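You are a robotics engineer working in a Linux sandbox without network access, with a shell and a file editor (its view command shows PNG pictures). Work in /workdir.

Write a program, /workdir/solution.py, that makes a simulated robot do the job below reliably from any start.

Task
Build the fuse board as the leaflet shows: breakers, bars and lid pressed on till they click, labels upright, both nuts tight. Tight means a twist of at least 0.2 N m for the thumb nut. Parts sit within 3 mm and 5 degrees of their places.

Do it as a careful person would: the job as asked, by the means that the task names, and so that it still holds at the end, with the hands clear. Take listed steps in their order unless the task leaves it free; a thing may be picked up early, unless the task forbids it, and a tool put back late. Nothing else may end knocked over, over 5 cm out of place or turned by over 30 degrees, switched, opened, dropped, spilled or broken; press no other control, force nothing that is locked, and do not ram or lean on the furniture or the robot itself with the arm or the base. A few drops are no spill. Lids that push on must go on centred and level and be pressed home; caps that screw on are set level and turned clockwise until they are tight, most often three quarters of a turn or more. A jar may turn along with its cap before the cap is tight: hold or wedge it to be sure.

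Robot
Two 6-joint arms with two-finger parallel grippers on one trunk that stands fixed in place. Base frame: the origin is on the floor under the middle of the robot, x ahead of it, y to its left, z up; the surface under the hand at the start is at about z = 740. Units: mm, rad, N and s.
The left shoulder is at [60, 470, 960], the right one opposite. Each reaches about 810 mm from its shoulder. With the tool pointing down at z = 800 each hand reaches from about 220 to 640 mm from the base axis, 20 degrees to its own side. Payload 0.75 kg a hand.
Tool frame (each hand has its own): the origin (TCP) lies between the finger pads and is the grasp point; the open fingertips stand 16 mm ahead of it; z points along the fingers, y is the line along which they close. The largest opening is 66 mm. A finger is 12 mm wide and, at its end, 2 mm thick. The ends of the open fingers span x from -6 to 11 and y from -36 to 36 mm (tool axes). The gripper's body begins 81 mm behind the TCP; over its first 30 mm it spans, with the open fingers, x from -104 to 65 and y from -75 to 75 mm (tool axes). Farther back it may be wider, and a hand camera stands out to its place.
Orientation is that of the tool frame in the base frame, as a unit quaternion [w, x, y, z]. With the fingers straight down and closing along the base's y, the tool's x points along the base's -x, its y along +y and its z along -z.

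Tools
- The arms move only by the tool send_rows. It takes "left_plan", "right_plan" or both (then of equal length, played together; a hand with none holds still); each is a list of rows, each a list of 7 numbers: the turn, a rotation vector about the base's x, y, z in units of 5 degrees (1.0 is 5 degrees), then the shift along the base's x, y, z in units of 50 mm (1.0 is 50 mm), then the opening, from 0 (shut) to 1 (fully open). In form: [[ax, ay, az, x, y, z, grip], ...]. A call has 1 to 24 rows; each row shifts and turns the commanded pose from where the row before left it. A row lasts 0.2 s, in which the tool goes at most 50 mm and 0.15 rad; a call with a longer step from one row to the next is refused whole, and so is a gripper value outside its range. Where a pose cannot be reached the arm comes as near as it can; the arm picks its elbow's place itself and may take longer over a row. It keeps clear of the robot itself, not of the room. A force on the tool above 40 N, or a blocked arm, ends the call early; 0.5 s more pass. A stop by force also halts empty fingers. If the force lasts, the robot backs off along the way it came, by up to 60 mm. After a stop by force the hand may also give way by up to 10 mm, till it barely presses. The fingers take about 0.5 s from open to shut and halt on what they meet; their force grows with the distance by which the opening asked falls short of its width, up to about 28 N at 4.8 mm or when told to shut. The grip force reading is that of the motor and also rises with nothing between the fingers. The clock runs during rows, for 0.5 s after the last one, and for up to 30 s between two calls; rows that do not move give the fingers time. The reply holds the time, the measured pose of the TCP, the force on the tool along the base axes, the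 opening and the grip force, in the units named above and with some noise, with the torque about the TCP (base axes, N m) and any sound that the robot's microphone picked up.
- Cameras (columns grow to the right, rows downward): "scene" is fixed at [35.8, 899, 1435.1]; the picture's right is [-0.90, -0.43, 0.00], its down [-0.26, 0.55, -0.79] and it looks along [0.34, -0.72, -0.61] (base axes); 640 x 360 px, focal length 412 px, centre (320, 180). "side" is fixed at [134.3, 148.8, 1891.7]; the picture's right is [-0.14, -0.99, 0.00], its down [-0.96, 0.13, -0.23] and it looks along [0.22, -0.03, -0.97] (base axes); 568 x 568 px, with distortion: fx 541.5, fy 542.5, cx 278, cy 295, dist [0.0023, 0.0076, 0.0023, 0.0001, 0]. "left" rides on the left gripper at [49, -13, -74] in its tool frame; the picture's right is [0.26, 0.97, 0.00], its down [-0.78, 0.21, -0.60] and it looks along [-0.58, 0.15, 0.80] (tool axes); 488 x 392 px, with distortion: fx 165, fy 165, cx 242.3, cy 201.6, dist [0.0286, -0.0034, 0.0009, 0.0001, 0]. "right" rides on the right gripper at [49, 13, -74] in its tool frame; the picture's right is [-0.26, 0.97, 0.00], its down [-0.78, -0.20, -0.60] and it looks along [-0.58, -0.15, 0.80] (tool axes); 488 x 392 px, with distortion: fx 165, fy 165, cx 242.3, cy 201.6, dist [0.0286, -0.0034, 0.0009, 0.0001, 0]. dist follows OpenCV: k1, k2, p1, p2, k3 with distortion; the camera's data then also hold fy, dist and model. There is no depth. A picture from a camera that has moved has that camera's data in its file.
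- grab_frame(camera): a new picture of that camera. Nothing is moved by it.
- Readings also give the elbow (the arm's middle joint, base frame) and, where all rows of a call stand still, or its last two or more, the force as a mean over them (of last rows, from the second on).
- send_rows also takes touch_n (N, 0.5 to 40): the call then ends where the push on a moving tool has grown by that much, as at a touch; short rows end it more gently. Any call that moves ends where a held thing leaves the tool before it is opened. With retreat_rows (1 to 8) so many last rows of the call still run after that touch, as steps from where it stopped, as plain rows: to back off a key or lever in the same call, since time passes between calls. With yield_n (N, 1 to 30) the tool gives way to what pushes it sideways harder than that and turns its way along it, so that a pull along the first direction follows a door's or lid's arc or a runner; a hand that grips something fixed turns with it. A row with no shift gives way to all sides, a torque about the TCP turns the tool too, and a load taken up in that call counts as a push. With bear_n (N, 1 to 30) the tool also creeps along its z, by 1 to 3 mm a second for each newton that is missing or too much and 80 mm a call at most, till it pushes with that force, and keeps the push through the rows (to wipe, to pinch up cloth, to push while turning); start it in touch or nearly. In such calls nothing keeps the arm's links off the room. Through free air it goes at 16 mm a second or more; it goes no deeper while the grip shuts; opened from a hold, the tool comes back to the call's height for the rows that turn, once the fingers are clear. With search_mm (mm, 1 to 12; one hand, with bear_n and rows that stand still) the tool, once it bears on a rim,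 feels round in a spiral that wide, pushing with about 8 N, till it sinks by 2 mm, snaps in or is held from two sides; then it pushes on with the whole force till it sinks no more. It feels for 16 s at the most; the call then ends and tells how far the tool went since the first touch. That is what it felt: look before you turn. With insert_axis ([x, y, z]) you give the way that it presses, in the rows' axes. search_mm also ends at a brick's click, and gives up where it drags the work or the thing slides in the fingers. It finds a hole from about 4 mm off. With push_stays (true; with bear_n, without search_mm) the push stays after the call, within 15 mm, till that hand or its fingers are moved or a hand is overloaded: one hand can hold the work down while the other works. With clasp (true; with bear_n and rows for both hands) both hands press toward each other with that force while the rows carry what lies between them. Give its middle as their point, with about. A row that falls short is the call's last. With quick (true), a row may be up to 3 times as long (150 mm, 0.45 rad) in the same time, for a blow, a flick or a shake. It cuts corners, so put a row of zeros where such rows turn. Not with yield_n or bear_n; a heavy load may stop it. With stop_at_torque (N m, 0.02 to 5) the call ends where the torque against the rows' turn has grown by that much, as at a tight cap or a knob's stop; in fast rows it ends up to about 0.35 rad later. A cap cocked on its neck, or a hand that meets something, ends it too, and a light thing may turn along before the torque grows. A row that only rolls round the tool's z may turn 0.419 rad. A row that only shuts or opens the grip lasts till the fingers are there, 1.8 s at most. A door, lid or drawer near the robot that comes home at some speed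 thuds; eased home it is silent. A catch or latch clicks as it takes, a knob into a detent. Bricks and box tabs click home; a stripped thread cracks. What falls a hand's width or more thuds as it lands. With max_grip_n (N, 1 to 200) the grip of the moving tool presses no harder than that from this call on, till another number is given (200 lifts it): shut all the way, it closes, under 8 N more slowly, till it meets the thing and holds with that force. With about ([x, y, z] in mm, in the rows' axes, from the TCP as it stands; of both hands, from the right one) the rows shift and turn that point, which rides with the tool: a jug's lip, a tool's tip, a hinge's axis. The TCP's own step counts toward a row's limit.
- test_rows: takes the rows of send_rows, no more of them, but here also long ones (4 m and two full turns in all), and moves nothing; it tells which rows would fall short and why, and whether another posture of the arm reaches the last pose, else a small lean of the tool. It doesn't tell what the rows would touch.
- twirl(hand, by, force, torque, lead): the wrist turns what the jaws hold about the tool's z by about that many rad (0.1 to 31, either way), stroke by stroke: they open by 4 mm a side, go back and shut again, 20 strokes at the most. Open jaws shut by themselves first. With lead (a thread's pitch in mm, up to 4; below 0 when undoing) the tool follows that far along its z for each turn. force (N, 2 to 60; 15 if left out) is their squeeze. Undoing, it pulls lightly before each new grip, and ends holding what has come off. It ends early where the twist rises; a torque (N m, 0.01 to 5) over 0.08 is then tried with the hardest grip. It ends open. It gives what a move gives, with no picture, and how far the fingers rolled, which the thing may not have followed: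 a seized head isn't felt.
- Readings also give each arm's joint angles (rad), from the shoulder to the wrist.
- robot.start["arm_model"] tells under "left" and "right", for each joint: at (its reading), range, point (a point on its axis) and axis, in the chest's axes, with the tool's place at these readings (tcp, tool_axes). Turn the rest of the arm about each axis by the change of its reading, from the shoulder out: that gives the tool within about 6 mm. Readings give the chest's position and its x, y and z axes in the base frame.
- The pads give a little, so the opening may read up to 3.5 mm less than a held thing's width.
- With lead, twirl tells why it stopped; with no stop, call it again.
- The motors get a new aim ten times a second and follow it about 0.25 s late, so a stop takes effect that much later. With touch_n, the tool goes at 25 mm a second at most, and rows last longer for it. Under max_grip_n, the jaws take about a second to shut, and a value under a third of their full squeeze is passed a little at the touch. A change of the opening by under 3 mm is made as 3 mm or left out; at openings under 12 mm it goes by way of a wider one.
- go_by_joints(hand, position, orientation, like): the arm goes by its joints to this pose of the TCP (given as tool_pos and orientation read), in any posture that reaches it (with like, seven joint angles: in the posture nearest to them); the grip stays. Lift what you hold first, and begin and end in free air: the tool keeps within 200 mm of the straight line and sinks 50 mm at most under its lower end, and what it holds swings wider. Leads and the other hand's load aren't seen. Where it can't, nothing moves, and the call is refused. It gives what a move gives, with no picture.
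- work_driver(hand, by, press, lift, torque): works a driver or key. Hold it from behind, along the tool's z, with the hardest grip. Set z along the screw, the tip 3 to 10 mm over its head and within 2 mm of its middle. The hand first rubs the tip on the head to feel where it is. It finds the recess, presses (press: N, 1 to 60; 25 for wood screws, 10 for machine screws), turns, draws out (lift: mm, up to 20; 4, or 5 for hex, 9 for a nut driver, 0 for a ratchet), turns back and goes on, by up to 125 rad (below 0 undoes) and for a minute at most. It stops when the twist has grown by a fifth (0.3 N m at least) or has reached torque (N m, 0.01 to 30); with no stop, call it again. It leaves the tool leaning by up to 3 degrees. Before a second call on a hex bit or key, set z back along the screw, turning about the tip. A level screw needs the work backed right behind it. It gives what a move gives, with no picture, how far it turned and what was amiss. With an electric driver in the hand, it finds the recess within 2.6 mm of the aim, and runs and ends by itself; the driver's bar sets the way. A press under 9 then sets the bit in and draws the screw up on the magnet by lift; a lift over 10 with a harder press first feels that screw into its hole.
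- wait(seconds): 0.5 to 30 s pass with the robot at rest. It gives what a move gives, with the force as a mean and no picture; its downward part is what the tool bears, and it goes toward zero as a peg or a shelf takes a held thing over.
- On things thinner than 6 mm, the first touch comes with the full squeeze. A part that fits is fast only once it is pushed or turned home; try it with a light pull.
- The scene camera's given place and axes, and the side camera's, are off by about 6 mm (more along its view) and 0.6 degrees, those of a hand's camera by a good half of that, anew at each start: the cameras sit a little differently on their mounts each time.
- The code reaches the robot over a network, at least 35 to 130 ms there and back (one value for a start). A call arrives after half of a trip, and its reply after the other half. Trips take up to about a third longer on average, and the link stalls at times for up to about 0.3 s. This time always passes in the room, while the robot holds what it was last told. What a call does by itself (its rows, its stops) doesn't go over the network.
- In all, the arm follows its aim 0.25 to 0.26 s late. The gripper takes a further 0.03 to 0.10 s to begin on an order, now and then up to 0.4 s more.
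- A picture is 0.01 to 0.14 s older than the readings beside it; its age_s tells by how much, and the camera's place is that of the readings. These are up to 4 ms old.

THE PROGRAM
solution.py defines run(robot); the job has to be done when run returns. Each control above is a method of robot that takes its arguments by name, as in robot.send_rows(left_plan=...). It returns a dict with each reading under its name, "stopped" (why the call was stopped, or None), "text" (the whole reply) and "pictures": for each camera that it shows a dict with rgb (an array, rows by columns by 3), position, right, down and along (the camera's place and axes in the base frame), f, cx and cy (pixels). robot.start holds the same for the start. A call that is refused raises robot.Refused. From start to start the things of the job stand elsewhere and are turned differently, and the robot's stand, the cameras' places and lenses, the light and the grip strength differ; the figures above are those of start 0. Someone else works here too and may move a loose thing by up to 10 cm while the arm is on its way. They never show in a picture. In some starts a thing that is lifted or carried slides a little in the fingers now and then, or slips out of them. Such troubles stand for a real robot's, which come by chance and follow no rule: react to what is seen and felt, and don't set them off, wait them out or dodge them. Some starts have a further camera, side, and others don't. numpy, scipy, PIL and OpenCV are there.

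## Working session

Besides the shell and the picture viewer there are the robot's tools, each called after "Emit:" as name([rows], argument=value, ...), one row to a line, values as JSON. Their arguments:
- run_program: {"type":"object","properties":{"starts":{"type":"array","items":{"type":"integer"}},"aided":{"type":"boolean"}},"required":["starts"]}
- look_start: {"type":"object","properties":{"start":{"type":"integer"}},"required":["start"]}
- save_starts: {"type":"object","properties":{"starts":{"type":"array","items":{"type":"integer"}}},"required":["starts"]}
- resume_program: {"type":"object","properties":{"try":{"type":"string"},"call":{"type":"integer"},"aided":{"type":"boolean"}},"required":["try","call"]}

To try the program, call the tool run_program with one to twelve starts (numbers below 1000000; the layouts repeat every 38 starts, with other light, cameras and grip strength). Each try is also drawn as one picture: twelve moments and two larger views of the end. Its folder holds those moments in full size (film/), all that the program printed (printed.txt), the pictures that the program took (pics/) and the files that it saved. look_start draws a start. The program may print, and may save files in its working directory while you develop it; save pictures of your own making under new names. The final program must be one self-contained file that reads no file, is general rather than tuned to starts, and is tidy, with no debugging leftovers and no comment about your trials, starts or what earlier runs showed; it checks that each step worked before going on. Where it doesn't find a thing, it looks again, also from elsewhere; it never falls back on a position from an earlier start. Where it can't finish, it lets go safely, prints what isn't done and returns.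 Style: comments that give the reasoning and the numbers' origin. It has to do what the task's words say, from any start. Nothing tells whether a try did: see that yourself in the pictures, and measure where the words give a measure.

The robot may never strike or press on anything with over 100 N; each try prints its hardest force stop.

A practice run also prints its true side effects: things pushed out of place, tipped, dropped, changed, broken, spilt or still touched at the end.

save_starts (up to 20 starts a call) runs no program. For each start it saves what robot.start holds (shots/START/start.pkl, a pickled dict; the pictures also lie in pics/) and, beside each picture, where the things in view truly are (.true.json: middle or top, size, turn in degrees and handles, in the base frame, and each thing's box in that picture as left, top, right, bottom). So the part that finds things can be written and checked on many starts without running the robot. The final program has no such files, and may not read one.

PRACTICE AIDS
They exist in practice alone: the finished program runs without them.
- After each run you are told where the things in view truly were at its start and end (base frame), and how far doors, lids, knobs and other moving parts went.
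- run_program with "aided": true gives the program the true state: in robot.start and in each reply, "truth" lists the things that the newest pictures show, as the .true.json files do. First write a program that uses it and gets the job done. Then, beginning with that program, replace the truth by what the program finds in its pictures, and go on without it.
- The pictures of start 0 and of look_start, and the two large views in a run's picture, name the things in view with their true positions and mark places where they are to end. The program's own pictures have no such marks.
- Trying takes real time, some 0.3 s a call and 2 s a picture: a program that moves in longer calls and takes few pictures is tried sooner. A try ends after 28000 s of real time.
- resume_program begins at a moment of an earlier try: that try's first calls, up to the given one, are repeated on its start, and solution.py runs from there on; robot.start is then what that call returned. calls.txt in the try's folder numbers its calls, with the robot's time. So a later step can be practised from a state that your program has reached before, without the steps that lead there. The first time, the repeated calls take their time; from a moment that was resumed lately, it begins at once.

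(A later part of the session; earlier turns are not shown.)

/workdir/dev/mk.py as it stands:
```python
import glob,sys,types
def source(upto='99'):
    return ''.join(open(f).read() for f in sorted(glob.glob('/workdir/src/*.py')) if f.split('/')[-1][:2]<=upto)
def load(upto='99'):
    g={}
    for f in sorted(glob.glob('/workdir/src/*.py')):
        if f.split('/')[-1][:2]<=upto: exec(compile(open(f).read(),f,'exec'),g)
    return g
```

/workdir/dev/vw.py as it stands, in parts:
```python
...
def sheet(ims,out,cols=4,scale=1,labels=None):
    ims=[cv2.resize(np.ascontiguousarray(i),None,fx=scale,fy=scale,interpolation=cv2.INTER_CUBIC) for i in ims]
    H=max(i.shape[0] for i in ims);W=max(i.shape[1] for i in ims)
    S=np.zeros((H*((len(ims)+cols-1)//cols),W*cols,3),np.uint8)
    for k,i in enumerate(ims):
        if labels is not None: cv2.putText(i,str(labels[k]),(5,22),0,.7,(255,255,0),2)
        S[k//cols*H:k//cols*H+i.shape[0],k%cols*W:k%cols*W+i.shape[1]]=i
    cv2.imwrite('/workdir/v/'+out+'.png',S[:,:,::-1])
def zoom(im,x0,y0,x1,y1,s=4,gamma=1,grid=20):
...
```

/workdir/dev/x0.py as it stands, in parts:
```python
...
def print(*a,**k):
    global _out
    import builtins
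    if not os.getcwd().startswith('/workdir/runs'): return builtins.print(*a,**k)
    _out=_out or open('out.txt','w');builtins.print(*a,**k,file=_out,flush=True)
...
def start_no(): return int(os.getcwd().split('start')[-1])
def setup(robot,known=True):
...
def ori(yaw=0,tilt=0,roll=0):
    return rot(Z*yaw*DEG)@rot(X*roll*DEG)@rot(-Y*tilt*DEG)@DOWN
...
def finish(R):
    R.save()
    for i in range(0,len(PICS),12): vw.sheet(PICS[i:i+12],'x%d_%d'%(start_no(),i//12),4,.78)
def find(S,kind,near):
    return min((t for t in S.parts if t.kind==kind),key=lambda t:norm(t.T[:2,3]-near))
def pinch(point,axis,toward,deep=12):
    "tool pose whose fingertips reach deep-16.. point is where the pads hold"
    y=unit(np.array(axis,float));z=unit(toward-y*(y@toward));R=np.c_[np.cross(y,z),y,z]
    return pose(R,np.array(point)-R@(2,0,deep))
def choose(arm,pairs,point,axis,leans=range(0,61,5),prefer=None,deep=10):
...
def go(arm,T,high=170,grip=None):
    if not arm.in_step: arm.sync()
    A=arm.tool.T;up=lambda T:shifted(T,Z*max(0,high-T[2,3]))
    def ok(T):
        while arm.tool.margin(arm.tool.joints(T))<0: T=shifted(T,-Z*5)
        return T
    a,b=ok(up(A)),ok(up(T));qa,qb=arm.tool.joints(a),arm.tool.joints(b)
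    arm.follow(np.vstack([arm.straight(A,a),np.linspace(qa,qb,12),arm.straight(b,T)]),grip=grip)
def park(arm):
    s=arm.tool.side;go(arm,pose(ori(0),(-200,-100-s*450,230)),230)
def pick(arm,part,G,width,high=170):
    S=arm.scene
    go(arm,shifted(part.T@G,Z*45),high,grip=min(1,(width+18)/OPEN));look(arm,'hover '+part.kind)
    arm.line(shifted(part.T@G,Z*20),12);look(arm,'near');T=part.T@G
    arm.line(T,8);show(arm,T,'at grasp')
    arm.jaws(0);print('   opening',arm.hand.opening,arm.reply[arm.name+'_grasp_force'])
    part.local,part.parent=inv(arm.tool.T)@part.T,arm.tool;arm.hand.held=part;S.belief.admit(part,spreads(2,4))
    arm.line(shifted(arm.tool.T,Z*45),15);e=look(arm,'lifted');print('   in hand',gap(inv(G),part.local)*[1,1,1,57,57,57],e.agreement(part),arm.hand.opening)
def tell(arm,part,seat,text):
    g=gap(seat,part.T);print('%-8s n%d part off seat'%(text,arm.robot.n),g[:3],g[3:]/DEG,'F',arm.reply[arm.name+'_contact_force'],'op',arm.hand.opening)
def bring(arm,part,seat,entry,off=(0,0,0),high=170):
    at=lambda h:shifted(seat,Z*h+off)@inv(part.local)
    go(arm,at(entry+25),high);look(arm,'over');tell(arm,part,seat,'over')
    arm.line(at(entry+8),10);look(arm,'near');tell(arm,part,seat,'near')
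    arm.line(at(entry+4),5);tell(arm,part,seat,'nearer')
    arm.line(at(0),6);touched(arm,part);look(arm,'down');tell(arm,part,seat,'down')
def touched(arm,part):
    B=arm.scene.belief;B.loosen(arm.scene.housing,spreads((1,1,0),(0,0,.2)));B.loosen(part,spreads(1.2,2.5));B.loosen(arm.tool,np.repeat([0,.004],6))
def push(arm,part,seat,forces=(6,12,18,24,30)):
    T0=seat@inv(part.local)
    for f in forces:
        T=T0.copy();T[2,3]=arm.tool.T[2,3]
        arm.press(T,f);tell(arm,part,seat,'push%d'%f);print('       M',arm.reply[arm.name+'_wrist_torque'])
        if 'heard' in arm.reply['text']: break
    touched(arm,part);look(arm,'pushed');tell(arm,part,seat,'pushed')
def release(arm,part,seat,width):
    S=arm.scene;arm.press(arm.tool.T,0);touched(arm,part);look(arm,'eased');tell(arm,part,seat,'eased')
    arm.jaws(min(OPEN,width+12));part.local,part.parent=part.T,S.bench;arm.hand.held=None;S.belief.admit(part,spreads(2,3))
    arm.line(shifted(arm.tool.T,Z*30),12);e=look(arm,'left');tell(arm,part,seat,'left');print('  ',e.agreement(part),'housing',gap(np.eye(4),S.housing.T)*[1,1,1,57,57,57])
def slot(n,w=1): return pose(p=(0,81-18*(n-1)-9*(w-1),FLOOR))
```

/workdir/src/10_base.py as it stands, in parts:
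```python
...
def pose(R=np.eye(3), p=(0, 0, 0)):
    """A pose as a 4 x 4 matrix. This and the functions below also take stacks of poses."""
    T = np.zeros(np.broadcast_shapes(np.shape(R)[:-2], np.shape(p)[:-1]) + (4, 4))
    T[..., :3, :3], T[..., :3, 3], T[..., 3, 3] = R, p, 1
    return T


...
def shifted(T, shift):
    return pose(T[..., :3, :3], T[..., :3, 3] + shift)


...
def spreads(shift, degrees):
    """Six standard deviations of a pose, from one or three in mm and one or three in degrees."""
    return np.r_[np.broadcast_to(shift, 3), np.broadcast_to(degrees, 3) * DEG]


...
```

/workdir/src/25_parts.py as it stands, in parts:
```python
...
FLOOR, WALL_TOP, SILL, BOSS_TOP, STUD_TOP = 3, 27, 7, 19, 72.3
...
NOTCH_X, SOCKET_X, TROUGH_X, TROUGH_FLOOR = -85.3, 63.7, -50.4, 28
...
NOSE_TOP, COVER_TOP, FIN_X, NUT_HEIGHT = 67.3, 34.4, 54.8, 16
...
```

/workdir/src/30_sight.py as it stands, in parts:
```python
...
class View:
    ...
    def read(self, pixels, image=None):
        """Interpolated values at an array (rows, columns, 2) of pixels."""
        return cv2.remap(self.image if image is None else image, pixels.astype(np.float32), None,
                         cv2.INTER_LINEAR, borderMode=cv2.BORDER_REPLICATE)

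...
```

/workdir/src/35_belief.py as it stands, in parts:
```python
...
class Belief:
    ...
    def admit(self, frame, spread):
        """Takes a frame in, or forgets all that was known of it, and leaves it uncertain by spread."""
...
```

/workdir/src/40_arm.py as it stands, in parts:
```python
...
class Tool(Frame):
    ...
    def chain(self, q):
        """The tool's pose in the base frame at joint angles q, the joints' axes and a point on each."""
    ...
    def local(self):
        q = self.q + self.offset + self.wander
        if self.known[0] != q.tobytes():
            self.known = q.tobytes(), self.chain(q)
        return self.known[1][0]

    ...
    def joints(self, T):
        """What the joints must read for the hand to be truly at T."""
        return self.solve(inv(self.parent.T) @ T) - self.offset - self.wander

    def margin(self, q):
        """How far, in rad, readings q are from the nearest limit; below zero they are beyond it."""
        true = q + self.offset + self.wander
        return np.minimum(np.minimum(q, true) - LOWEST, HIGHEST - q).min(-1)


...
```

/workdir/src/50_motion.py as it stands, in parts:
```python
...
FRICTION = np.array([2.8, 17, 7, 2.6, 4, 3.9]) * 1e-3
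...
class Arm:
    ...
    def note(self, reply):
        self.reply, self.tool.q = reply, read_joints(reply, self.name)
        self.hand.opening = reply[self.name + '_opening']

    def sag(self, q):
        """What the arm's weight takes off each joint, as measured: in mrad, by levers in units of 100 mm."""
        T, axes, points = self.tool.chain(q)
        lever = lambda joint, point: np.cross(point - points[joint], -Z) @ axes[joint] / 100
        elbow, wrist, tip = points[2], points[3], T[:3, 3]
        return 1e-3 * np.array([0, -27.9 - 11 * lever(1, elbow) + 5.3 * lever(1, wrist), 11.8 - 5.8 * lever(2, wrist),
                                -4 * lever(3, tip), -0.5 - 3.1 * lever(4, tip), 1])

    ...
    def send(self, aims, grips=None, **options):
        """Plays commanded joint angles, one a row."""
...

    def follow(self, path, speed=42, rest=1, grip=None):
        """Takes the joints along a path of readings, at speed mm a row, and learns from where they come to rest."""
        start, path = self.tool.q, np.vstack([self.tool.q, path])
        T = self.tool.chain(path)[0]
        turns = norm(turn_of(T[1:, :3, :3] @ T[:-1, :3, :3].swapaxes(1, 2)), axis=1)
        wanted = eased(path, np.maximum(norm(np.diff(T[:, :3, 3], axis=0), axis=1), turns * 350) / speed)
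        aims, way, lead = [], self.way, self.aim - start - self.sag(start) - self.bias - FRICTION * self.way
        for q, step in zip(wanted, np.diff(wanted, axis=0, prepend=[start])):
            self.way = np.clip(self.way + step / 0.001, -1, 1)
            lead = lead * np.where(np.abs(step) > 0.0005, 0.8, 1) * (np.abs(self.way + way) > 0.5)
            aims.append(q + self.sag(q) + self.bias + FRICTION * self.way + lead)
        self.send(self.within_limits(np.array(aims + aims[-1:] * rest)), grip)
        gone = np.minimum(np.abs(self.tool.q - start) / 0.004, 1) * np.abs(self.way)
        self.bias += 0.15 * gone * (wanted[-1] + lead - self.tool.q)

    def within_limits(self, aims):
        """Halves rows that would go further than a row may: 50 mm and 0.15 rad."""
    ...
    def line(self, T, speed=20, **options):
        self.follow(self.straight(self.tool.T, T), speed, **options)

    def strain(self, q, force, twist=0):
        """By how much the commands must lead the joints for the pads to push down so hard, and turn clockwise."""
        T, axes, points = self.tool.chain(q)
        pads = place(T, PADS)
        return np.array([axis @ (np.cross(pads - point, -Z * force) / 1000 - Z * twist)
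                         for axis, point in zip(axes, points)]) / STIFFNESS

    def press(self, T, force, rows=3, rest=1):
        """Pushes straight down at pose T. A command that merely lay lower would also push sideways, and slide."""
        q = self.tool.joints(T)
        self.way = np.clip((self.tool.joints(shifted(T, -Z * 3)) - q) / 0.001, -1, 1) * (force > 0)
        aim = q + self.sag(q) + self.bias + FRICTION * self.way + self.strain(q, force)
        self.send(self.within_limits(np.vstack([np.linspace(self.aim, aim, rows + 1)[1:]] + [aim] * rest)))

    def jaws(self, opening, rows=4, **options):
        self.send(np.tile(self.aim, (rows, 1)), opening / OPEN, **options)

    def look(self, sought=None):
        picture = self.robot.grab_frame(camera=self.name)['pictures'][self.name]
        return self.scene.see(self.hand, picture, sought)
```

Emit:
run_program(starts=[0,38,76,114])

```text
start 0: the program ran to its end; ended at 83 s after 58 calls; force stops 0; side effects: none; picture: runs/009_start0/film.png
truly, at the start (base frame, mm): cable grommet middle [286.0, 189.0, 756.0], turned 162.0 degrees; cable grommet middle [276.0, 282.0, 746.0], turned 77.0 degrees; cable grommet middle [392.0, -84.0, 759.0], turned -167.0 degrees; spacer sleeve middle [301.0, -84.0, 768.0], turned 64.0 degrees; spacer sleeve middle [285.0, -4.0, 760.0], turned 105.0 degrees; front cover middle [607.0, 478.0, 773.0], turned -8.0 degrees; neutral bar middle [333.0, 30.0, 765.0], turned -90.0 degrees; earth bar middle [367.0, -247.0, 755.0], turned 18.0 degrees; main switch middle [611.0, -299.0, 766.0], turned -118.0 degrees; trip switch middle [281.0, 76.0, 763.0], turned 180.0 degrees; orange breaker middle [578.0, -165.0, 786.0], turned -90.0 degrees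; blue breaker middle [468.0, -265.0, 786.0], turned -90.0 degrees; blue breaker middle [578.0, -105.0, 786.0], turned -90.0 degrees; green breaker middle [468.0, -220.0, 786.0], turned -90.0 degrees; green breaker middle [468.0, -175.0, 786.0], turned -90.0 degrees; blanking module middle [460.0, -88.0, 757.0], turned 96.0 degrees
truly, at the end (base frame, mm): cable grommet middle [286.0, 189.0, 756.0], turned 162.0 degrees; cable grommet middle [276.0, 282.0, 746.0], turned 77.0 degrees; cable grommet middle [392.0, -84.0, 759.0], turned -167.0 degrees; spacer sleeve middle [301.0, -84.0, 768.0], turned 64.0 degrees; spacer sleeve middle [285.0, -4.0, 760.0], turned 105.0 degrees; front cover middle [607.0, 478.0, 773.0], turned -8.0 degrees; neutral bar middle [333.0, 30.0, 765.0], turned -90.0 degrees; earth bar middle [367.0, -247.0, 755.0], turned 18.0 degrees; main switch middle [611.0, -299.0, 766.0], turned -117.0 degrees; trip switch middle [281.0, 76.0, 763.0], turned 180.0 degrees; orange breaker middle [578.0, -165.0, 786.0], turned -90.0 degrees; blue breaker middle [468.0, -265.0, 786.0], turned -90.0 degrees; blue breaker middle [578.0, -105.0, 786.0], turned -90.0 degrees; green breaker middle [467.0, -220.0, 786.0], turned -91.0 degrees; green breaker middle [530.0, 109.0, 790.0], turned -90.0 degrees; blanking module middle [460.0, -88.0, 757.0], turned 96.0 degrees

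start 38: the program ran to its end; ended at 61 s after 36 calls; force stops 0; side effects: none; picture: runs/009_start38/film.png
truly, at the start (base frame, mm): cable grommet middle [286.0, 189.0, 756.0], turned 162.0 degrees; cable grommet middle [276.0, 282.0, 746.0], turned 77.0 degrees; cable grommet middle [392.0, -84.0, 759.0], turned -167.0 degrees; spacer sleeve middle [301.0, -84.0, 768.0], turned 64.0 degrees; spacer sleeve middle [285.0, -4.0, 760.0], turned 105.0 degrees; front cover middle [607.0, 478.0, 773.0], turned -8.0 degrees; neutral bar middle [333.0, 30.0, 765.0], turned -90.0 degrees; earth bar middle [367.0, -247.0, 755.0], turned 18.0 degrees; main switch middle [611.0, -299.0, 766.0], turned -118.0 degrees; trip switch middle [281.0, 76.0, 763.0], turned 180.0 degrees; orange breaker middle [578.0, -165.0, 786.0], turned -90.0 degrees; blue breaker middle [468.0, -265.0, 786.0], turned -90.0 degrees; blue breaker middle [578.0, -105.0, 786.0], turned -90.0 degrees; green breaker middle [468.0, -220.0, 786.0], turned -90.0 degrees; green breaker middle [468.0, -175.0, 786.0], turned -90.0 degrees; blanking module middle [460.0, -88.0, 757.0], turned 96.0 degrees
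truly, at the end (base frame, mm): cable grommet middle [286.0, 189.0, 756.0], turned 162.0 degrees; cable grommet middle [276.0, 282.0, 746.0], turned 77.0 degrees; cable grommet middle [445.0, 31.0, 764.0], turned 90.0 degrees; spacer sleeve middle [301.0, -84.0, 768.0], turned 64.0 degrees; spacer sleeve middle [285.0, -4.0, 760.0], turned 105.0 degrees; front cover middle [607.0, 478.0, 773.0], turned -8.0 degrees; neutral bar middle [333.0, 30.0, 765.0], turned -90.0 degrees; earth bar middle [367.0, -247.0, 755.0], turned 18.0 degrees; main switch middle [611.0, -299.0, 766.0], turned -118.0 degrees; trip switch middle [281.0, 76.0, 763.0], turned 180.0 degrees; orange breaker middle [578.0, -165.0, 786.0], turned -90.0 degrees; blue breaker middle [468.0, -265.0, 786.0], turned -90.0 degrees; blue breaker middle [578.0, -105.0, 786.0], turned -90.0 degrees; green breaker middle [468.0, -220.0, 786.0], turned -90.0 degrees; green breaker middle [468.0, -175.0, 786.0], turned -90.0 degrees; blanking module middle [460.0, -88.0, 757.0], turned 96.0 degrees

start 76: the program ran to its end; ended at 61 s after 49 calls; force stops 0; side effects: none; picture: runs/009_start76/film.png
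truly, at the start (base frame, mm): cable grommet middle [286.0, 189.0, 756.0], turned 162.0 degrees; cable grommet middle [276.0, 282.0, 746.0], turned 77.0 degrees; cable grommet middle [392.0, -84.0, 759.0], turned -167.0 degrees; spacer sleeve middle [301.0, -84.0, 768.0], turned 64.0 degrees; spacer sleeve middle [285.0, -4.0, 760.0], turned 105.0 degrees; front cover middle [607.0, 478.0, 773.0], turned -8.0 degrees; neutral bar middle [333.0, 30.0, 765.0], turned -90.0 degrees; earth bar middle [367.0, -247.0, 755.0], turned 18.0 degrees; main switch middle [611.0, -299.0, 766.0], turned -118.0 degrees; trip switch middle [281.0, 76.0, 763.0], turned 180.0 degrees; orange breaker middle [578.0, -165.0, 786.0], turned -90.0 degrees; blue breaker middle [468.0, -265.0, 786.0], turned -90.0 degrees; blue breaker middle [578.0, -105.0, 786.0], turned -90.0 degrees; green breaker middle [468.0, -220.0, 786.0], turned -90.0 degrees; green breaker middle [468.0, -175.0, 786.0], turned -90.0 degrees; blanking module middle [460.0, -88.0, 757.0], turned 96.0 degrees
truly, at the end (base frame, mm): cable grommet middle [286.0, 189.0, 756.0], turned 162.0 degrees; cable grommet middle [276.0, 282.0, 746.0], turned 77.0 degrees; cable grommet middle [392.0, -84.0, 759.0], turned -167.0 degrees; spacer sleeve middle [301.0, -84.0, 768.0], turned 64.0 degrees; spacer sleeve middle [285.0, -4.0, 760.0], turned 105.0 degrees; front cover middle [529.0, 100.0, 801.0], turned -90.0 degrees; neutral bar middle [333.0, 30.0, 765.0], turned -90.0 degrees; earth bar middle [367.0, -247.0, 755.0], turned 18.0 degrees; main switch middle [611.0, -299.0, 766.0], turned -117.0 degrees; trip switch middle [281.0, 76.0, 763.0], turned 180.0 degrees; orange breaker middle [578.0, -165.0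, 786.0], turned -90.0 degrees; blue breaker middle [468.0, -265.0, 786.0], turned -90.0 degrees; blue breaker middle [578.0, -105.0, 786.0], turned -90.0 degrees; green breaker middle [468.0, -220.0, 786.0], turned -90.0 degrees; green breaker middle [468.0, -175.0, 786.0], turned -90.0 degrees; blanking module middle [460.0, -88.0, 757.0], turned 96.0 degrees

start 114: the program ran to its end; ended at 234 s after 92 calls; force stops 0; side effects: fb nut1 is still touched; picture: runs/009_start114/film.png
truly, at the start (base frame, mm): cable grommet middle [286.0, 189.0, 756.0], turned 162.0 degrees; cable grommet middle [276.0, 282.0, 746.0], turned 77.0 degrees; cable grommet middle [392.0, -84.0, 759.0], turned -167.0 degrees; spacer sleeve middle [301.0, -84.0, 768.0], turned 64.0 degrees; spacer sleeve middle [285.0, -4.0, 760.0], turned 105.0 degrees; front cover middle [607.0, 478.0, 773.0], turned -8.0 degrees; neutral bar middle [333.0, 30.0, 765.0], turned -90.0 degrees; earth bar middle [367.0, -247.0, 755.0], turned 18.0 degrees; main switch middle [611.0, -299.0, 766.0], turned -118.0 degrees; trip switch middle [281.0, 76.0, 763.0], turned 180.0 degrees; orange breaker middle [578.0, -165.0, 786.0], turned -90.0 degrees; blue breaker middle [468.0, -265.0, 786.0], turned -90.0 degrees; blue breaker middle [578.0, -105.0, 786.0], turned -90.0 degrees; green breaker middle [468.0, -220.0, 786.0], turned -90.0 degrees; green breaker middle [468.0, -175.0, 786.0], turned -90.0 degrees; blanking module middle [460.0, -88.0, 757.0], turned 96.0 degrees
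truly, at the end (base frame, mm): cable grommet middle [286.0, 189.0, 756.0], turned 163.0 degrees; cable grommet middle [276.0, 282.0, 746.0], turned 77.0 degrees; cable grommet middle [392.0, -84.0, 759.0], turned -167.0 degrees; spacer sleeve middle [301.0, -84.0, 768.0], turned 64.0 degrees; spacer sleeve middle [529.0, 223.0, 788.0], turned 103.0 degrees; front cover middle [528.0, 100.0, 801.0], turned -90.0 degrees; neutral bar middle [333.0, 30.0, 765.0], turned -90.0 degrees; earth bar middle [367.0, -247.0, 755.0], turned 18.0 degrees; main switch middle [611.0, -299.0, 766.0], turned -118.0 degrees; trip switch middle [281.0, 76.0, 763.0], turned 180.0 degrees; orange breaker middle [578.0, -165.0, 786.0], turned -90.0 degrees; blue breaker middle [468.0, -265.0, 786.0], turned -90.0 degrees; blue breaker middle [578.0, -105.0, 786.0], turned -90.0 degrees; green breaker middle [468.0, -220.0, 786.0], turned -90.0 degrees; green breaker middle [468.0, -175.0, 786.0], turned -90.0 degrees; blanking module middle [460.0, -87.0, 757.0], turned 96.0 degrees
```

```bash
cd /workdir; for s in 0 38 76 114; do echo == $s; grep -v "at grasp\|nearer\|^over\|^grasp\|opening" runs/009_start$s/out.txt | sed 's/part off seat//' | cut -c1-250; done
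```

```text
== 0
   in hand [ 0.3 -0.1  1.7 -0.   0.  -0. ] [238.3 199.9] 44.3
near     n15  [-0.8 -1.3  7.3] [ 0.1 -0.  -0.1] F [2.4, 1.8, 4.0] op 44.3
down     n18  [-1.2 -1.3  0.9] [-0.3  0.1  0. ] F [-7.4, -10.4, 2.5] op 44.3
eased    n20  [-1.5 -1.8  1.1] [-0.4  0.2 -0. ] F [-3.5, -3.9, -2.0] op 44.3
left     n23  [-1.7 -1.9  0.8] [0.3 0.2 0. ] F [3.5, 3.4, -5.2] op 56.3
   [270.  229.2] housing [ 1.4 -0.2  0.   0.  -0.  -0.1]
   in hand [ 0.1 -0.1 -2.1  0.1  0.2  0.1] [246.  195.5] 44.3
near     n36  [-0.2  0.6 44.7] [-0.1 -0.1  0.1] F [-8.7, 6.4, 0.2] op 44.3
down     n39  [0.7 0.  1.1] [ 0.9 -0.2  0.2] F [4.6, -2.3, 2.6] op 44.3
push6    n40  [ 1.6 -0.5  0.1] [ 0.2 -0.2  0.2] F [17.8, -12.0, 12.5] op 44.3
       M [0.41, 0.19, -0.04]
push12   n41  [ 1.9 -0.2  0.4] [-0.  -0.2  0.1] F [-13.1, 9.5, 9.3] op 44.3
       M [-0.09, -0.72, 0.13]
push18   n42  [1.3 0.3 0.1] [-0.  -0.2  0.1] F [18.0, -12.0, 19.2] op 44.3
       M [0.31, 0.39, -0.05]
push24   n43  [ 1.5  0.5 -0.2] [-0.3 -0.2  0.1] F [21.0, -15.7, 24.7] op 44.3
       M [0.3, 0.51, -0.02]
push30   n44  [ 1.5  0.5 -0.2] [-0.3 -0.2  0.1] F [5.3, -3.4, 25.3] op 44.3
       M [0.14, 0.21, 0.0]
pushed   n45  [0.7 0.7 0.5] [ 0.4 -0.2  0.2] F [5.3, -3.4, 25.3] op 44.3
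eased    n47  [1.  0.4 1.9] [ 0.3 -0.1  0.3] F [2.3, -1.4, 0.0] op 44.3
left     n50  [0.9 0.2 0.7] [ 1.2 -0.3  0.6] F [-0.9, 1.4, -6.2] op 56.3
   [222.3 157.2] housing [ 0.4 -0.5  0.1 -0.   0.  -0. ]
   >> 58 83.0 ['stopped in row 5 (right hand): the held thing left the tool; the commanded pose is now the measured one']
^^^^^^^^^^
  File "/workdir/src/50_motion.py", line 78, in follow
    self.send(self.within_limits(np.array(aims + aims[-1:] * rest)), grip)
    ~~~~~~~~~^^^^^^^^^^^^^^^^^^^^^^^^^^^^^^^^^^^^^^^^^^^^^^^^^^^^^^^^^^^^^
  File "/workdir/dev/x0.py", line 28, in send
    try: _send(self,aims,*a,**k)
         ~~~~~^^^^^^^^^^^^^^^^^^
  File "/workdir/src/50_motion.py", line 65, in send
    raise Trouble(f'the {self.name} arm was stopped: {self.reply["stopped"]}')
Trouble: the right arm was stopped: stopped in row 5 (right hand): the held thing left the tool; the commanded pose is now the measured one

== 38
   in hand [ 1.1 -0.3 -3.6  0.2 -0.   0.5] [51.6 44.4] 11.8
near     n16  [-0.3  1.8 31.9] [0.1 0.1 0.1] F [-13.4, -15.8, 2.4] op 11.8
down     n19  [ 2.1  0.6 19.3] [-0.9  0.3  0.4] F [0.8, -3.4, 22.5] op 11.8
push6    n20  [ 2.   1.3 19.3] [ 0.2 -0.5  0.2] F [12.4, 14.5, 13.7] op 11.8
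       M [-0.5, 0.06, 0.13]
push12   n21  [ 0.9  0.8 18.5] [ 0.2 -0.4  0.1] F [3.8, 3.2, 15.8] op 11.8
       M [-0.06, -0.16, 0.01]
push18   n22  [ 1.2  1.1 19.7] [ 0.3 -0.4  0.1] F [2.7, 3.4, 20.0] op 11.8
       M [-0.09, -0.48, -0.01]
pushed   n23  [ 1.6  0.9 19.3] [-0.1 -0.3  0.2] F [2.7, 3.4, 20.0] op 11.8
eased    n25  [ 3.   3.5 23.4] [ 0.4 -1.  -0.1] F [4.7, 5.1, 1.3] op 11.8
left     n28  [-0.8  1.1 21.6] [ 0.7  1.4 -1.5] F [-0.1, -0.4, -5.8] op 24.8
   [84.4 22.2] housing [1.2 1.3 0.1 0.  0.  0.1]
== 76
   in hand [ 0.1  0.1  1.6 -0.   0.6 -0.2] [140.7  90.8] 9.5
near     n15  [-0.5  0.6 22.4] [ 0.  -0.1 -0.3] F [4.7, -3.1, 2.7] op 9.5
down     n18  [0.3 0.8 2. ] [-0.3  0.1  0.1] F [2.8, -2.0, 4.6] op 9.5
push6    n19  [1.4 0.7 1.3] [-0.2 -0.1  0.1] F [-0.6, 1.7, 9.5] op 9.5
       M [-0.07, 0.17, -0.06]
push12   n20  [1.7 0.8 2.2] [-0.2 -0.1  0.1] F [-10.8, 10.9, 11.5] op 9.5
       M [-0.39, -0.17, -0.02]
pushed   n21  [0.3 0.4 1.5] [-0.3  0.3  0.1] F [-10.8, 10.9, 11.5] op 9.5
eased    n23  [ 0.3 -0.4  1.4] [-0.1  0.2  0.3] F [6.0, -4.4, 1.0] op 9.5
left     n26  [ 0.1 -0.4  1.6] [-0.1  0.4  0.1] F [-1.4, 1.0, -5.4] op 20.5
   [201.6 141.7] housing [ 0.6  0.8 -0.   0.  -0.  -0.1]
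   in hand [-2.1 -0.5 -0.1  1.   0.7  0. ] [48.2 32.6] 56.8
near     n38  [-2.3  1.5 10.1] [ 0.4  0.7 -0.2] F [-18.5, 13.6, -0.9] op 56.8
down     n41  [ 0.4 -1.8  5.1] [-0.8  0.3  0. ] F [-7.4, 6.3, 5.0] op 56.8
push6    n42  [ 1.  -2.4  3.1] [-0.6 -0.1 -0.1] F [-4.2, 3.4, 6.8] op 56.8
       M [-0.25, -0.08, 0.0]
   >> 43 56.0 ['heard: snap']
push12   n43  [ 0.3 -1.2  2.4] [-0.5 -0.1  0.1] F [6.7, -4.6, 12.5] op 56.9
       M [-0.1, 0.68, -0.06]
pushed   n44  [-0.5 -2.4  2.9] [0.4 1.3 0.2] F [6.7, -4.6, 12.5] op 56.9
eased    n46  [-0.5 -2.6  2.6] [0.5 0.7 0.2] F [17.9, -12.0, 4.1] op 56.9
left     n49  [ 0.  -0.8  2.3] [0.6 0.5 0.2] F [-2.6, 2.0, -5.7] op 66.0
   [94.  89.5] housing [ 0.2 -0.3 -0.   0.  -0.  -0.1]
== 114
   in hand [-1.1 -0.8  1.9  1.6 -3.9 -0.1] [61.5 42.4] 24.8
near     n15  [-0.3 -1.1  6.4] [0.  0.  0.5] F [-3.6, -5.1, 2.5] op 24.8
down     n18  [ 0.4 -0.5  1.1] [ 0.3 -0.2  0.4] F [-1.3, -1.5, 3.4] op 24.8
eased    n20  [ 0.6 -0.9  1.9] [ 0.1 -0.5  1.5] F [-7.0, -8.8, -0.1] op 24.8
left     n23  [-0.1 -0.7  0.9] [-1.6 -5.2  1.1] F [-0.3, -0.8, -5.6] op 36.8
   [65.5 59.9] housing [ 1.5 -0.4  0.1 -0.  -0.  -0. ]
   in hand [-0.1  0.1 -0.4 -0.3 -0.1 -1.6] [53.6 45.8] 14.5
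near     n36  [-0.   0.1 61.7] [ 0.2 -0.3  0.3] F [2.8, -2.4, 4.3] op 14.5
down     n39  [0.8 0.4 2.5] [-0.2 -0.   1.1] F [-1.4, -0.4, 3.7] op 14.5
eased    n41  [0.7 0.5 2.2] [-0.2 -0.1  2. ] F [2.4, -0.8, -0.9] op 14.5
left     n44  [0.5 0.7 0.8] [0.  0.5 2.8] F [-2.0, 0.7, -6.0] op 28.3
   [58.4 49.5] housing [ 0.7  0.2  0.1 -0.   0.   0.1]
   in hand [-2.4  0.3 -0.4 -0.3 -0.  -0.1] [159.1  99.9] 9.4
near     n56  [-1.5  2.4 17.5] [0.3 0.4 0.1] F [12.0, -9.9, -1.0] op 9.4
down     n59  [ 1.2 -0.7  4.4] [-0.1 -1.7  0.4] F [6.6, -6.0, 6.8] op 9.4
push6    n60  [ 0.8 -0.1  3.9] [-0.2 -0.5  0.1] F [-12.6, 9.4, 6.3] op 9.4
       M [0.01, -0.75, 0.11]
push12   n61  [0.3 0.4 1.8] [ 0.  -0.2  0.1] F [-9.1, 5.6, 8.2] op 9.7
       M [-0.26, -0.69, 0.04]
pushed   n62  [ 1.  -0.5  4.6] [-0.1 -2.   0.2] F [-9.1, 5.6, 8.2] op 9.7
eased    n64  [ 1.2 -0.5  4.7] [-0.1 -1.8  0.2] F [-0.4, -0.9, 1.7] op 9.7
left     n67  [ 0.1 -0.1  5. ] [-0.1  0.1  0.1] F [-1.8, 1.5, -6.0] op 20.6
   [222.3 158.4] housing [ 0.7  1.1  0.1 -0.   0.  -0.1]
   in hand [-2.9  0.5  1.3 -0.9 -4.8  0.8] [63.  43.7] 24.8
near     n79  [-0.   0.1 15.5] [ 0.3 -0.1 -0. ] F [2.8, -1.2, 3.5] op 24.8
down     n82  [-0.3 -0.8  8.7] [ 0.5 -0.  -0.6] F [-2.7, 0.7, 10.6] op 24.8
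push4    n83  [ 0.7 -0.4  8.4] [ 0.1 -0.2 -0.3] F [11.1, -5.1, 13.0] op 24.8
       M [0.26, 0.22, -0.07]
pushed   n84  [-0.5 -0.7  8.6] [ 0.7  0.2 -1.4] F [11.1, -5.1, 13.0] op 24.8
   >> 85 113.6 ['fingers rolled: 3.002', 'strokes: 2']
['t: 113.6', 'left_tool_pos: [528.2, 228.1, 838.6]', 'left_orientation: [0.025, 0.992, 0.118, -0.022]'] [ -1.2 125.1  88.9]
twirl    n86  [2.  1.8 5.2] [ -17.   -10.8 -170.9] F [-5.0, 1.8, 1.7] op 39.9
   >> 87 170.9 ['fingers rolled: 3.002', 'strokes: 6']
['t: 170.9', 'left_tool_pos: [528.8, 225.3, 838.9]', 'left_orientation: [0.023, 0.985, 0.17, -0.023]'] [  1.  123.4  88.3]
twirl    n88  [0.5 0.3 4.4] [  -8.3   -9.6 -170.5] F [-2.9, 2.2, -1.2] op 39.7
   >> 89 195.5 ['fingers rolled: 3.002', 'strokes: 3']
['t: 195.5', 'left_tool_pos: [528.0, 225.4, 837.3]', 'left_orientation: [0.023, 0.97, 0.24, -0.027]'] [  0.4 123.1  87.3]
twirl    n90  [0.5 0.5 3.6] [   0.1   -1.9 -171.5] F [0.2, -0.3, -1.0] op 38.6
   >> 91 233.5 ['fingers rolled: 2.426', 'strokes: 4', 'stopped: the arm has no room for the strokes']
['t: 233.5', 'left_tool_pos: [528.4, 225.5, 836.9]', 'left_orientation: [0.027, 0.997, 0.065, -0.024]'] [  0.9 122.9  87.3]
twirl    n92  [0.7 0.3 3. ] [   0.9   -0.7 -171.1] F [-1.2, 0.5, 0.7] op 24.8
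```

```bash
cd /workdir; cat > dev/pv.py <<'EOF'
import sys,pickle;sys.path[:0]=['/workdir/dev']
import vw,cv2,numpy as np
def get(run):
    return {i:(kw['camera'],r['pictures'][kw['camera']]) for i,(n,kw,r,x) in enumerate(pickle.load(open(f'/workdir/runs/{run}/log.pkl','rb'))) if n=='grab_frame'}
if __name__=='__main__':
    # run n,n,n x0,y0,x1,y1 scale cols
    P=get(sys.argv[1]);ns=[int(a) for a in sys.argv[2].split(',')];box=[int(a) for a in sys.argv[3].split(',')];s=float(sys.argv[4]);cols=int(sys.argv[5])
    g=float(sys.argv[6]) if len(sys.argv)>6 else .8
    vw.sheet([vw.zoom(P[n][1]['rgb'],*box,s=s,gamma=g,grid=0) for n in ns],'a',cols,1,ns)
EOF
python dev/pv.py 009_start114 77,79,82,84,86,88,90,92 165,90,335,240 2.2 4; tail -22 runs/009_start0/out.txt | head -8
```

```text
       M [0.3, 0.51, -0.02]
push30   n44 part off seat [ 1.5  0.5 -0.2] [-0.3 -0.2  0.1] F [5.3, -3.4, 25.3] op 44.3
       M [0.14, 0.21, 0.0]
pushed   n45 part off seat [0.7 0.7 0.5] [ 0.4 -0.2  0.2] F [5.3, -3.4, 25.3] op 44.3
eased    n47 part off seat [1.  0.4 1.9] [ 0.3 -0.1  0.3] F [2.3, -1.4, 0.0] op 44.3
left     n50 part off seat [0.9 0.2 0.7] [ 1.2 -0.3  0.6] F [-0.9, 1.4, -6.2] op 56.3
   [222.3 157.2] housing [ 0.4 -0.5  0.1 -0.   0.  -0. ]
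grasp (0, -1)
```

View /workdir/v/a.png

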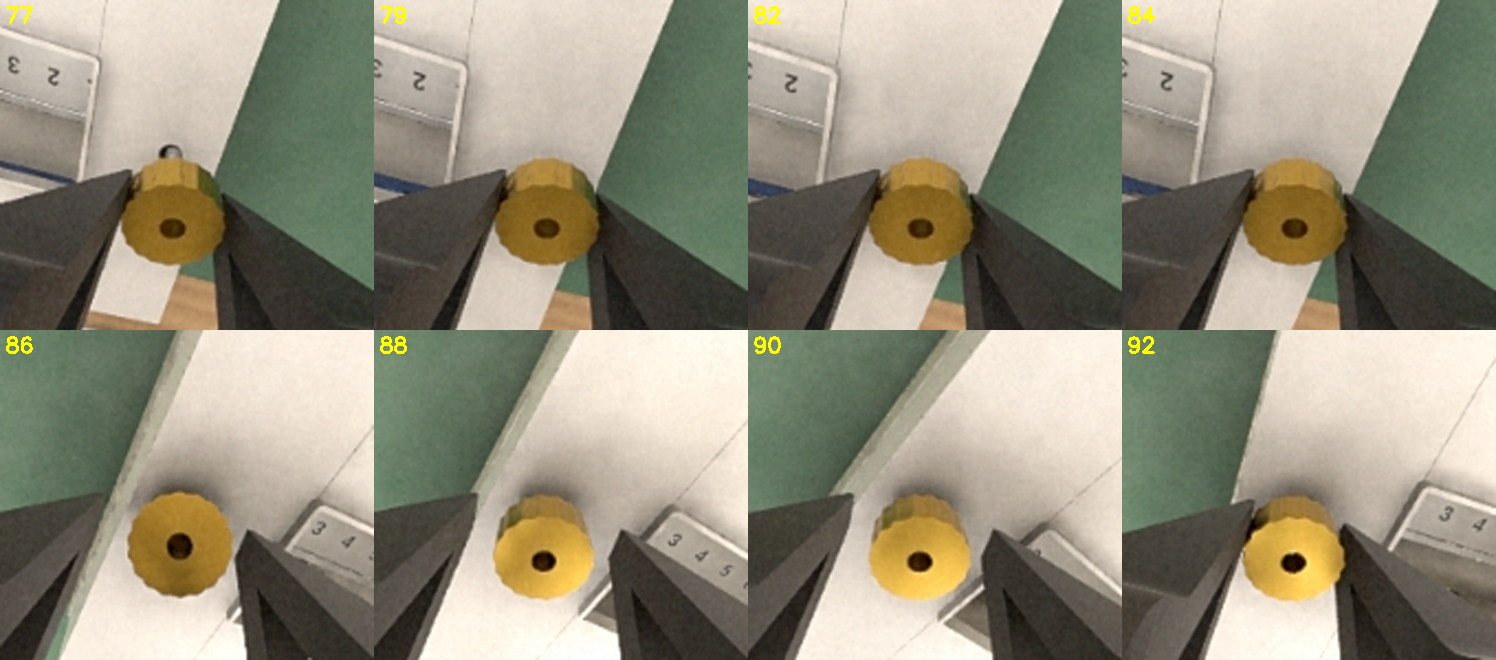

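```bash
cd /workdir; tail -14 runs/009_start0/out.txt | head -5; python dev/pv.py 009_start0 3,5,7,11,53,55 100,40,400,300 1.6 3 2>&1 | tail -1;  python - <<'EOF'
import sys;sys.path.insert(0,'/workdir/dev')
import pv;print(list(pv.get('009_start0')),list(pv.get('009_start38')))
EOF
```

```text
at grasp     n56 t79.3 err [ 0.1 -0.7  0.1] [ 0.   0.  -0.1] F [0.7, 0.6, 3.5] op 62.3
   opening 44.3 28.7
   >> 58 83.0 ['stopped in row 5 (right hand): the held thing left the tool; the commanded pose is now the measured one']
^^^^^^^^^^
  File "/workdir/src/50_motion.py", line 78, in follow
KeyError: 3
[5, 7, 11, 13, 15, 18, 20, 23, 26, 28, 32, 34, 36, 39, 45, 47, 50, 53, 55] [6, 8, 12, 14, 16, 19, 23, 25, 28, 31, 33, 36]
```

```bash
cd /workdir; python - <<'EOF'
import sys,pickle;sys.path.insert(0,'/workdir/dev')
import pv,vw
A=pv.get('009_start0');B=pv.get('009_start38')
ims=[vw.zoom(A[n][1]['rgb'],130,60,370,260,s=1.55,gamma=.8,grid=0) for n in (7,55,45,50)]+[vw.zoom(B[n][1]['rgb'],180,110,320,227,s=2.65,gamma=.55,grid=0) for n in (8,12,16,19,25,28,31,33)]
vw.sheet(ims,'a',4,1,[7,55,45,50,8,12,16,19,25,28,31,33])
L=pickle.load(open('/workdir/runs/009_start0/log.pkl','rb'))
for i in (56,57,58): print(L[i][2]['right_tool_pos'],L[i][2]['right_opening'],L[i][2]['right_grasp_force'],L[i][2]['right_contact_force'])
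EOF
```

```text
[466.8, -221.1, 816.6] 62.3 0.0 [0.7, 0.6, 3.5]
[467.0, -221.2, 816.3] 44.3 28.7 [-1.4, -2.4, 5.1]
[468.3, -219.9, 860.4] 0.0 21.6 [3.0, 1.1, 0.5]
```

View /workdir/v/a.png

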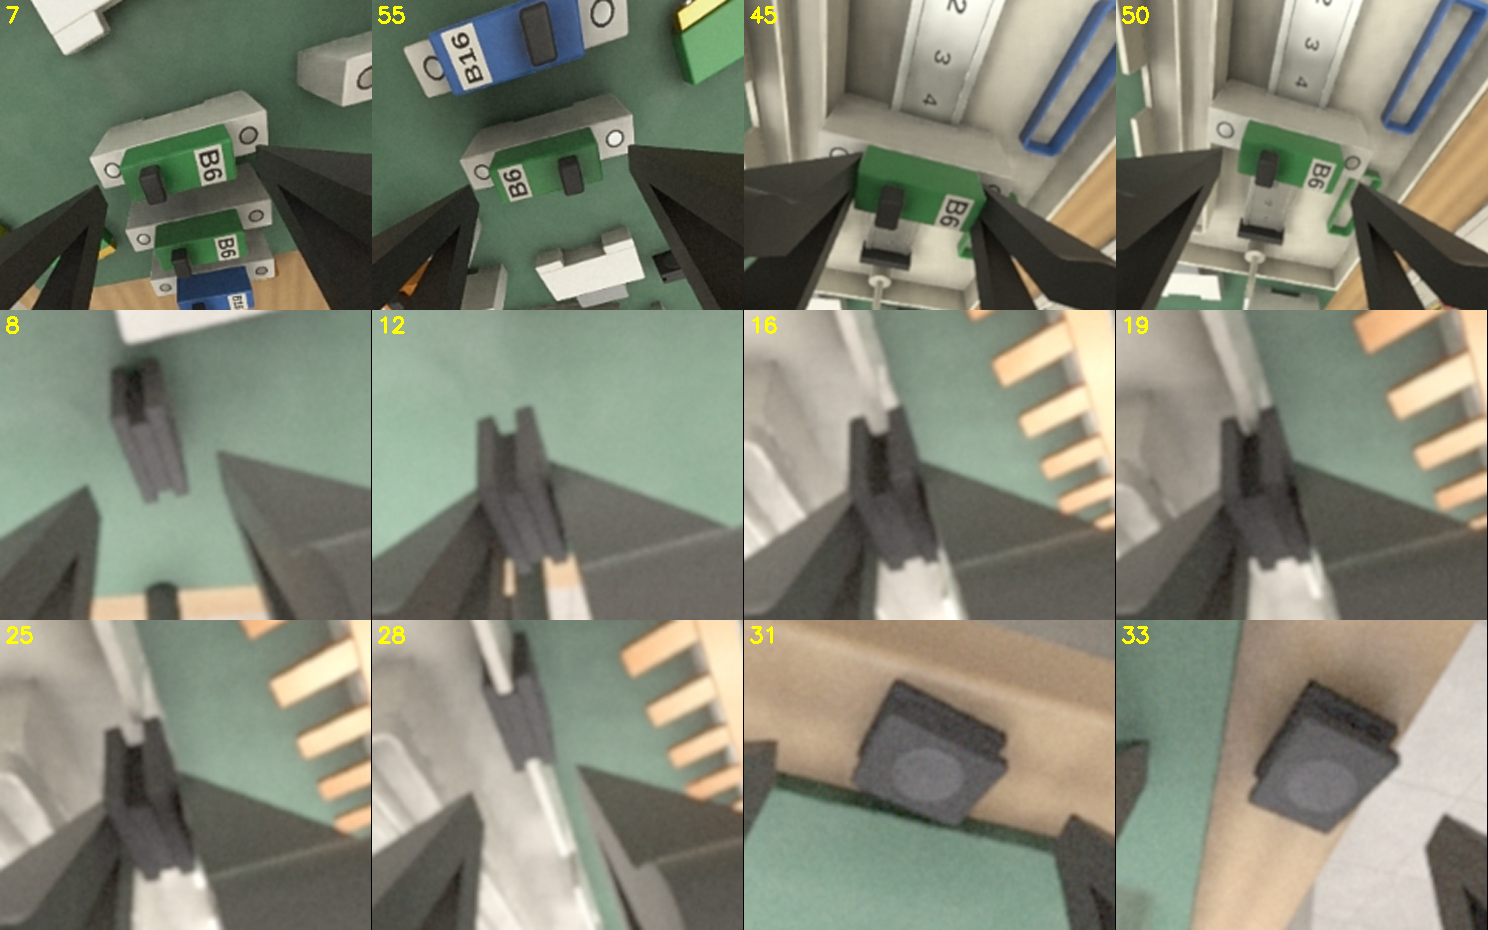

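```bash
cd /workdir; python - <<'EOF'
s=open('src/50_motion.py').read()
s=s.replace("def follow(self, path, speed=42, rest=1, grip=None):","def follow(self, path, speed=42, rest=1, grip=None, force=0, **options):")
s=s.replace("aims.append(q + self.sag(q) + self.bias + FRICTION * self.way + lead)","aims.append(q + self.sag(q) + self.bias + FRICTION * self.way + lead + self.strain(q, force))")
s=s.replace("        self.send(self.within_limits(np.array(aims + aims[-1:] * rest)), grip)\n","        self.send(self.within_limits(np.array(aims + aims[-1:] * rest)), grip, **options)\n        if force:\n            return\n")
s=s.replace("        for q, step in zip(wanted","        lead = np.clip(lead, -0.008, 0.008) * (force == 0)\n        for q, step in zip(wanted")
open('src/50_motion.py','w').write(s)
s=open('src/25_parts.py').read()
open('src/25_parts.py','w').write(s)
s=open('dev/x0.py').read()
s+='''
def away(L): go(L,pose(ori(0),(-200,350,230)),230)
def hand_over(L,Rt,p,mid,point,axis,width):
    away(L);G=choose(Rt,[p.T,mid],point,axis);pick(Rt,p,G,width);bring(Rt,p,mid,0);release(Rt,p,mid,width);park(Rt)
def cover(R,S,L,Rt):
    p=find(S,'cover',(0,0));seat=pose(p=(0,0,WALL_TOP+1))
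    G=choose(L,[p.T,seat],(-FIN_X,0,41),X,deep=10);pick(L,p,G,8.4);bring(L,p,seat,14,high=190);push(L,p,seat,(6,));release(L,p,seat,8.4)
def hover(arm,part,seat,entry,off=(0,0,0),high=170):
    at=lambda h:shifted(seat,Z*h+off)@inv(part.local)
    go(arm,at(entry+25),high);look(arm,'over');arm.line(at(entry+8),10);look(arm,'near');arm.line(at(entry+1),5);tell(arm,part,seat,'near')
def feel(arm,part,seat,bear,mm=4):
    down=inv(arm.scene.base.T)[:3,:3]@-Z;down=arm.tool.chain(arm.tool.q)[0][:3,:3]@arm.tool.T[:3,:3].T@-Z
    arm.note(arm.robot.send_rows(**{arm.name+'_plan':[[0]*6+[0]]*10},bear_n=bear,search_mm=mm,insert_axis=down.tolist()))
    arm.aim=arm.tool.q+arm.sag(arm.tool.q);arm.in_step=False;tell(arm,part,seat,'felt');touched(arm,part);look(arm,'felt');tell(arm,part,seat,'felt')
'''
open('dev/x0.py','w').write(s)
EOF
cat > solution.py <<'EOF'
import sys;sys.path.insert(0,'/workdir/dev')
from x0 import *
def e_breaker(R,S,L,Rt):
    for kind,near,n in(('orange',(0,0),5),('blue',(48,-205),6)):
        p=find(S,kind,near);hand_over(L,Rt,p,pose(p=(-160,-130,0)),(0,0,56),X,44)
        seat=shifted(slot(n),Z);G=choose(L,[p.T,seat],(0,0,56),X);pick(L,p,G,44);bring(L,p,seat,36,(0.5,0,0));push(L,p,seat,(10,16,22,26,30,34,38));release(L,p,seat,44)
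def e_search(R,S,L,Rt):
    away(L);p=find(S,'grommet',(-138,-184));seat=pose(p=(NOTCH_X,-70,5))
    G=choose(Rt,[p.T,seat],(0,0,15),X);pick(Rt,p,G,12.6);hover(Rt,p,seat,23,(1.5,2,0));feel(Rt,p,seat,10);release(Rt,p,seat,12.6);park(Rt)
    p=find(S,'neutral',(0,0));seat=pose(p=(SOCKET_X,48,4))
    G=choose(L,[p.T,seat],(0,0,21),Y);pick(L,p,G,55.5);hover(L,p,seat,9,(-2.5,2,0));feel(L,p,seat,28);release(L,p,seat,55.5)
    p=find(S,'sleeve',(-245,-104));p.local=pose(p=p.local[:3,3]);seat=pose(p=(0,122,BOSS_TOP+1))
    G=choose(L,[p.T,seat],(0,0,30),Y);pick(L,p,G,16);hover(L,p,seat,STUD_TOP-BOSS_TOP,(2.5,-2,0));feel(L,p,seat,8);release(L,p,seat,16)
def e_lying(R,S,L,Rt):
    away(L)
    for kind,w in(('blank',16.5),):
        p=find(S,kind,(0,0));best=None
        for lean in range(-70,71,5):
          for fl in(1,-1):
            G=pinch((0,0,58),X*fl,rot(X*lean*DEG)@-Z,10)
            for yaw in range(0,360,15):
                mid=pose(rot(Z*yaw*DEG),(-165,-130,0));Ts=[p.T@G,mid@G]
                m=min(Rt.tool.margin(Rt.tool.joints(shifted(T,Z*h))) for T in Ts for h in(0,45))
                c=max(T[2,2] for T in Ts)-.2*min(T[2,0] for T in Ts)
                if m>.05 and (best is None or c<best[0]): best=c,G,mid,lean,yaw
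        c,G,mid,lean,yaw=best;print(c,lean,yaw,p.T@G,mid@G)
        pick(Rt,p,G,44,200);bring(Rt,p,mid,0,high=200);release(Rt,p,mid,44);park(Rt)
        seat=shifted(slot(10),Z);G=choose(L,[p.T,seat],(0,0,56),X);pick(L,p,G,44);bring(L,p,seat,36,(0.5,0,0));push(L,p,seat,(10,16,22,26,30,34,38));release(L,p,seat,44)
def e_nut(R,S,L,Rt):
    n=find(S,'nut',(0,0));hand_over(L,Rt,n,pose(p=(-170,-130,0)),(0,0,9),Y,25)
    p=find(S,'sleeve',(-245,-104));p.local=pose(p=p.local[:3,3]);seat=pose(p=(0,122,BOSS_TOP+1))
    G=choose(L,[p.T,seat],(0,0,30),Y);pick(L,p,G,16);bring(L,p,seat,STUD_TOP-BOSS_TOP);release(L,p,seat,16)
    cover(R,S,L,Rt)
    n.local=pose(rot(Z*1.2),n.local[:3,3]);G=pinch((0,0,9),Y,-Z,10);pick(L,n,G,25)
    seat=pose(rot(Z*1.2),(0,122,STUD_TOP+1));seat=shifted(seat,S.housing.T[:3,3]);bring(L,n,seat,2);push(L,n,seat,(5,))
    G=inv(n.local);yaws=np.linspace(1.2,-1.9,30)
    for k in range(16):
        z=(L.tool.T@inv(G))[2,3];Ts=pose(rot(np.outer(yaws,Z)),np.r_[seat[:2,3],z])@G
        try: L.follow(L.tool.joints(Ts),48,force=3,stop_at_torque=.4)
        except Trouble as e: print(e)
        r=L.reply;print(k,'z %.1f'%(L.tool.T@inv(G))[2,3],'q5 %.2f'%L.tool.q[5],'e',(L.aim-L.tool.q)*1e3,r['left_wrist_torque'],r['left_contact_force'],L.hand.opening)
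        if r['stopped']: break
        L.press(L.tool.T,0,1,0);L.jaws(35,3)
        if n.parent is L.tool: n.local,n.parent=n.T,S.bench;L.hand.held=None
        if k%3==0: S.belief.admit(n,spreads(2,3));look(L,'stroke%d'%k);tell(L,n,seat,'stroke')
        z=(L.tool.T@inv(G))[2,3];Ts=pose(rot(np.outer(yaws,Z)),np.r_[seat[:2,3],z])@G
        L.follow(L.tool.joints(Ts[::-1]),48);L.jaws(0,3)
    L.jaws(40);L.line(shifted(L.tool.T,Z*25));S.belief.admit(n,spreads(2,3));look(L,'end');tell(L,n,seat,'end')
def run(robot):
    R,S,L,Rt=setup(robot)
    try: {0:e_breaker,38:e_search,76:e_lying,114:e_nut}[start_no()](R,S,L,Rt)
    except Exception:
        import traceback;print(traceback.format_exc()[-600:])
    finally: finish(R)
EOF
```

```text
(no output)
```

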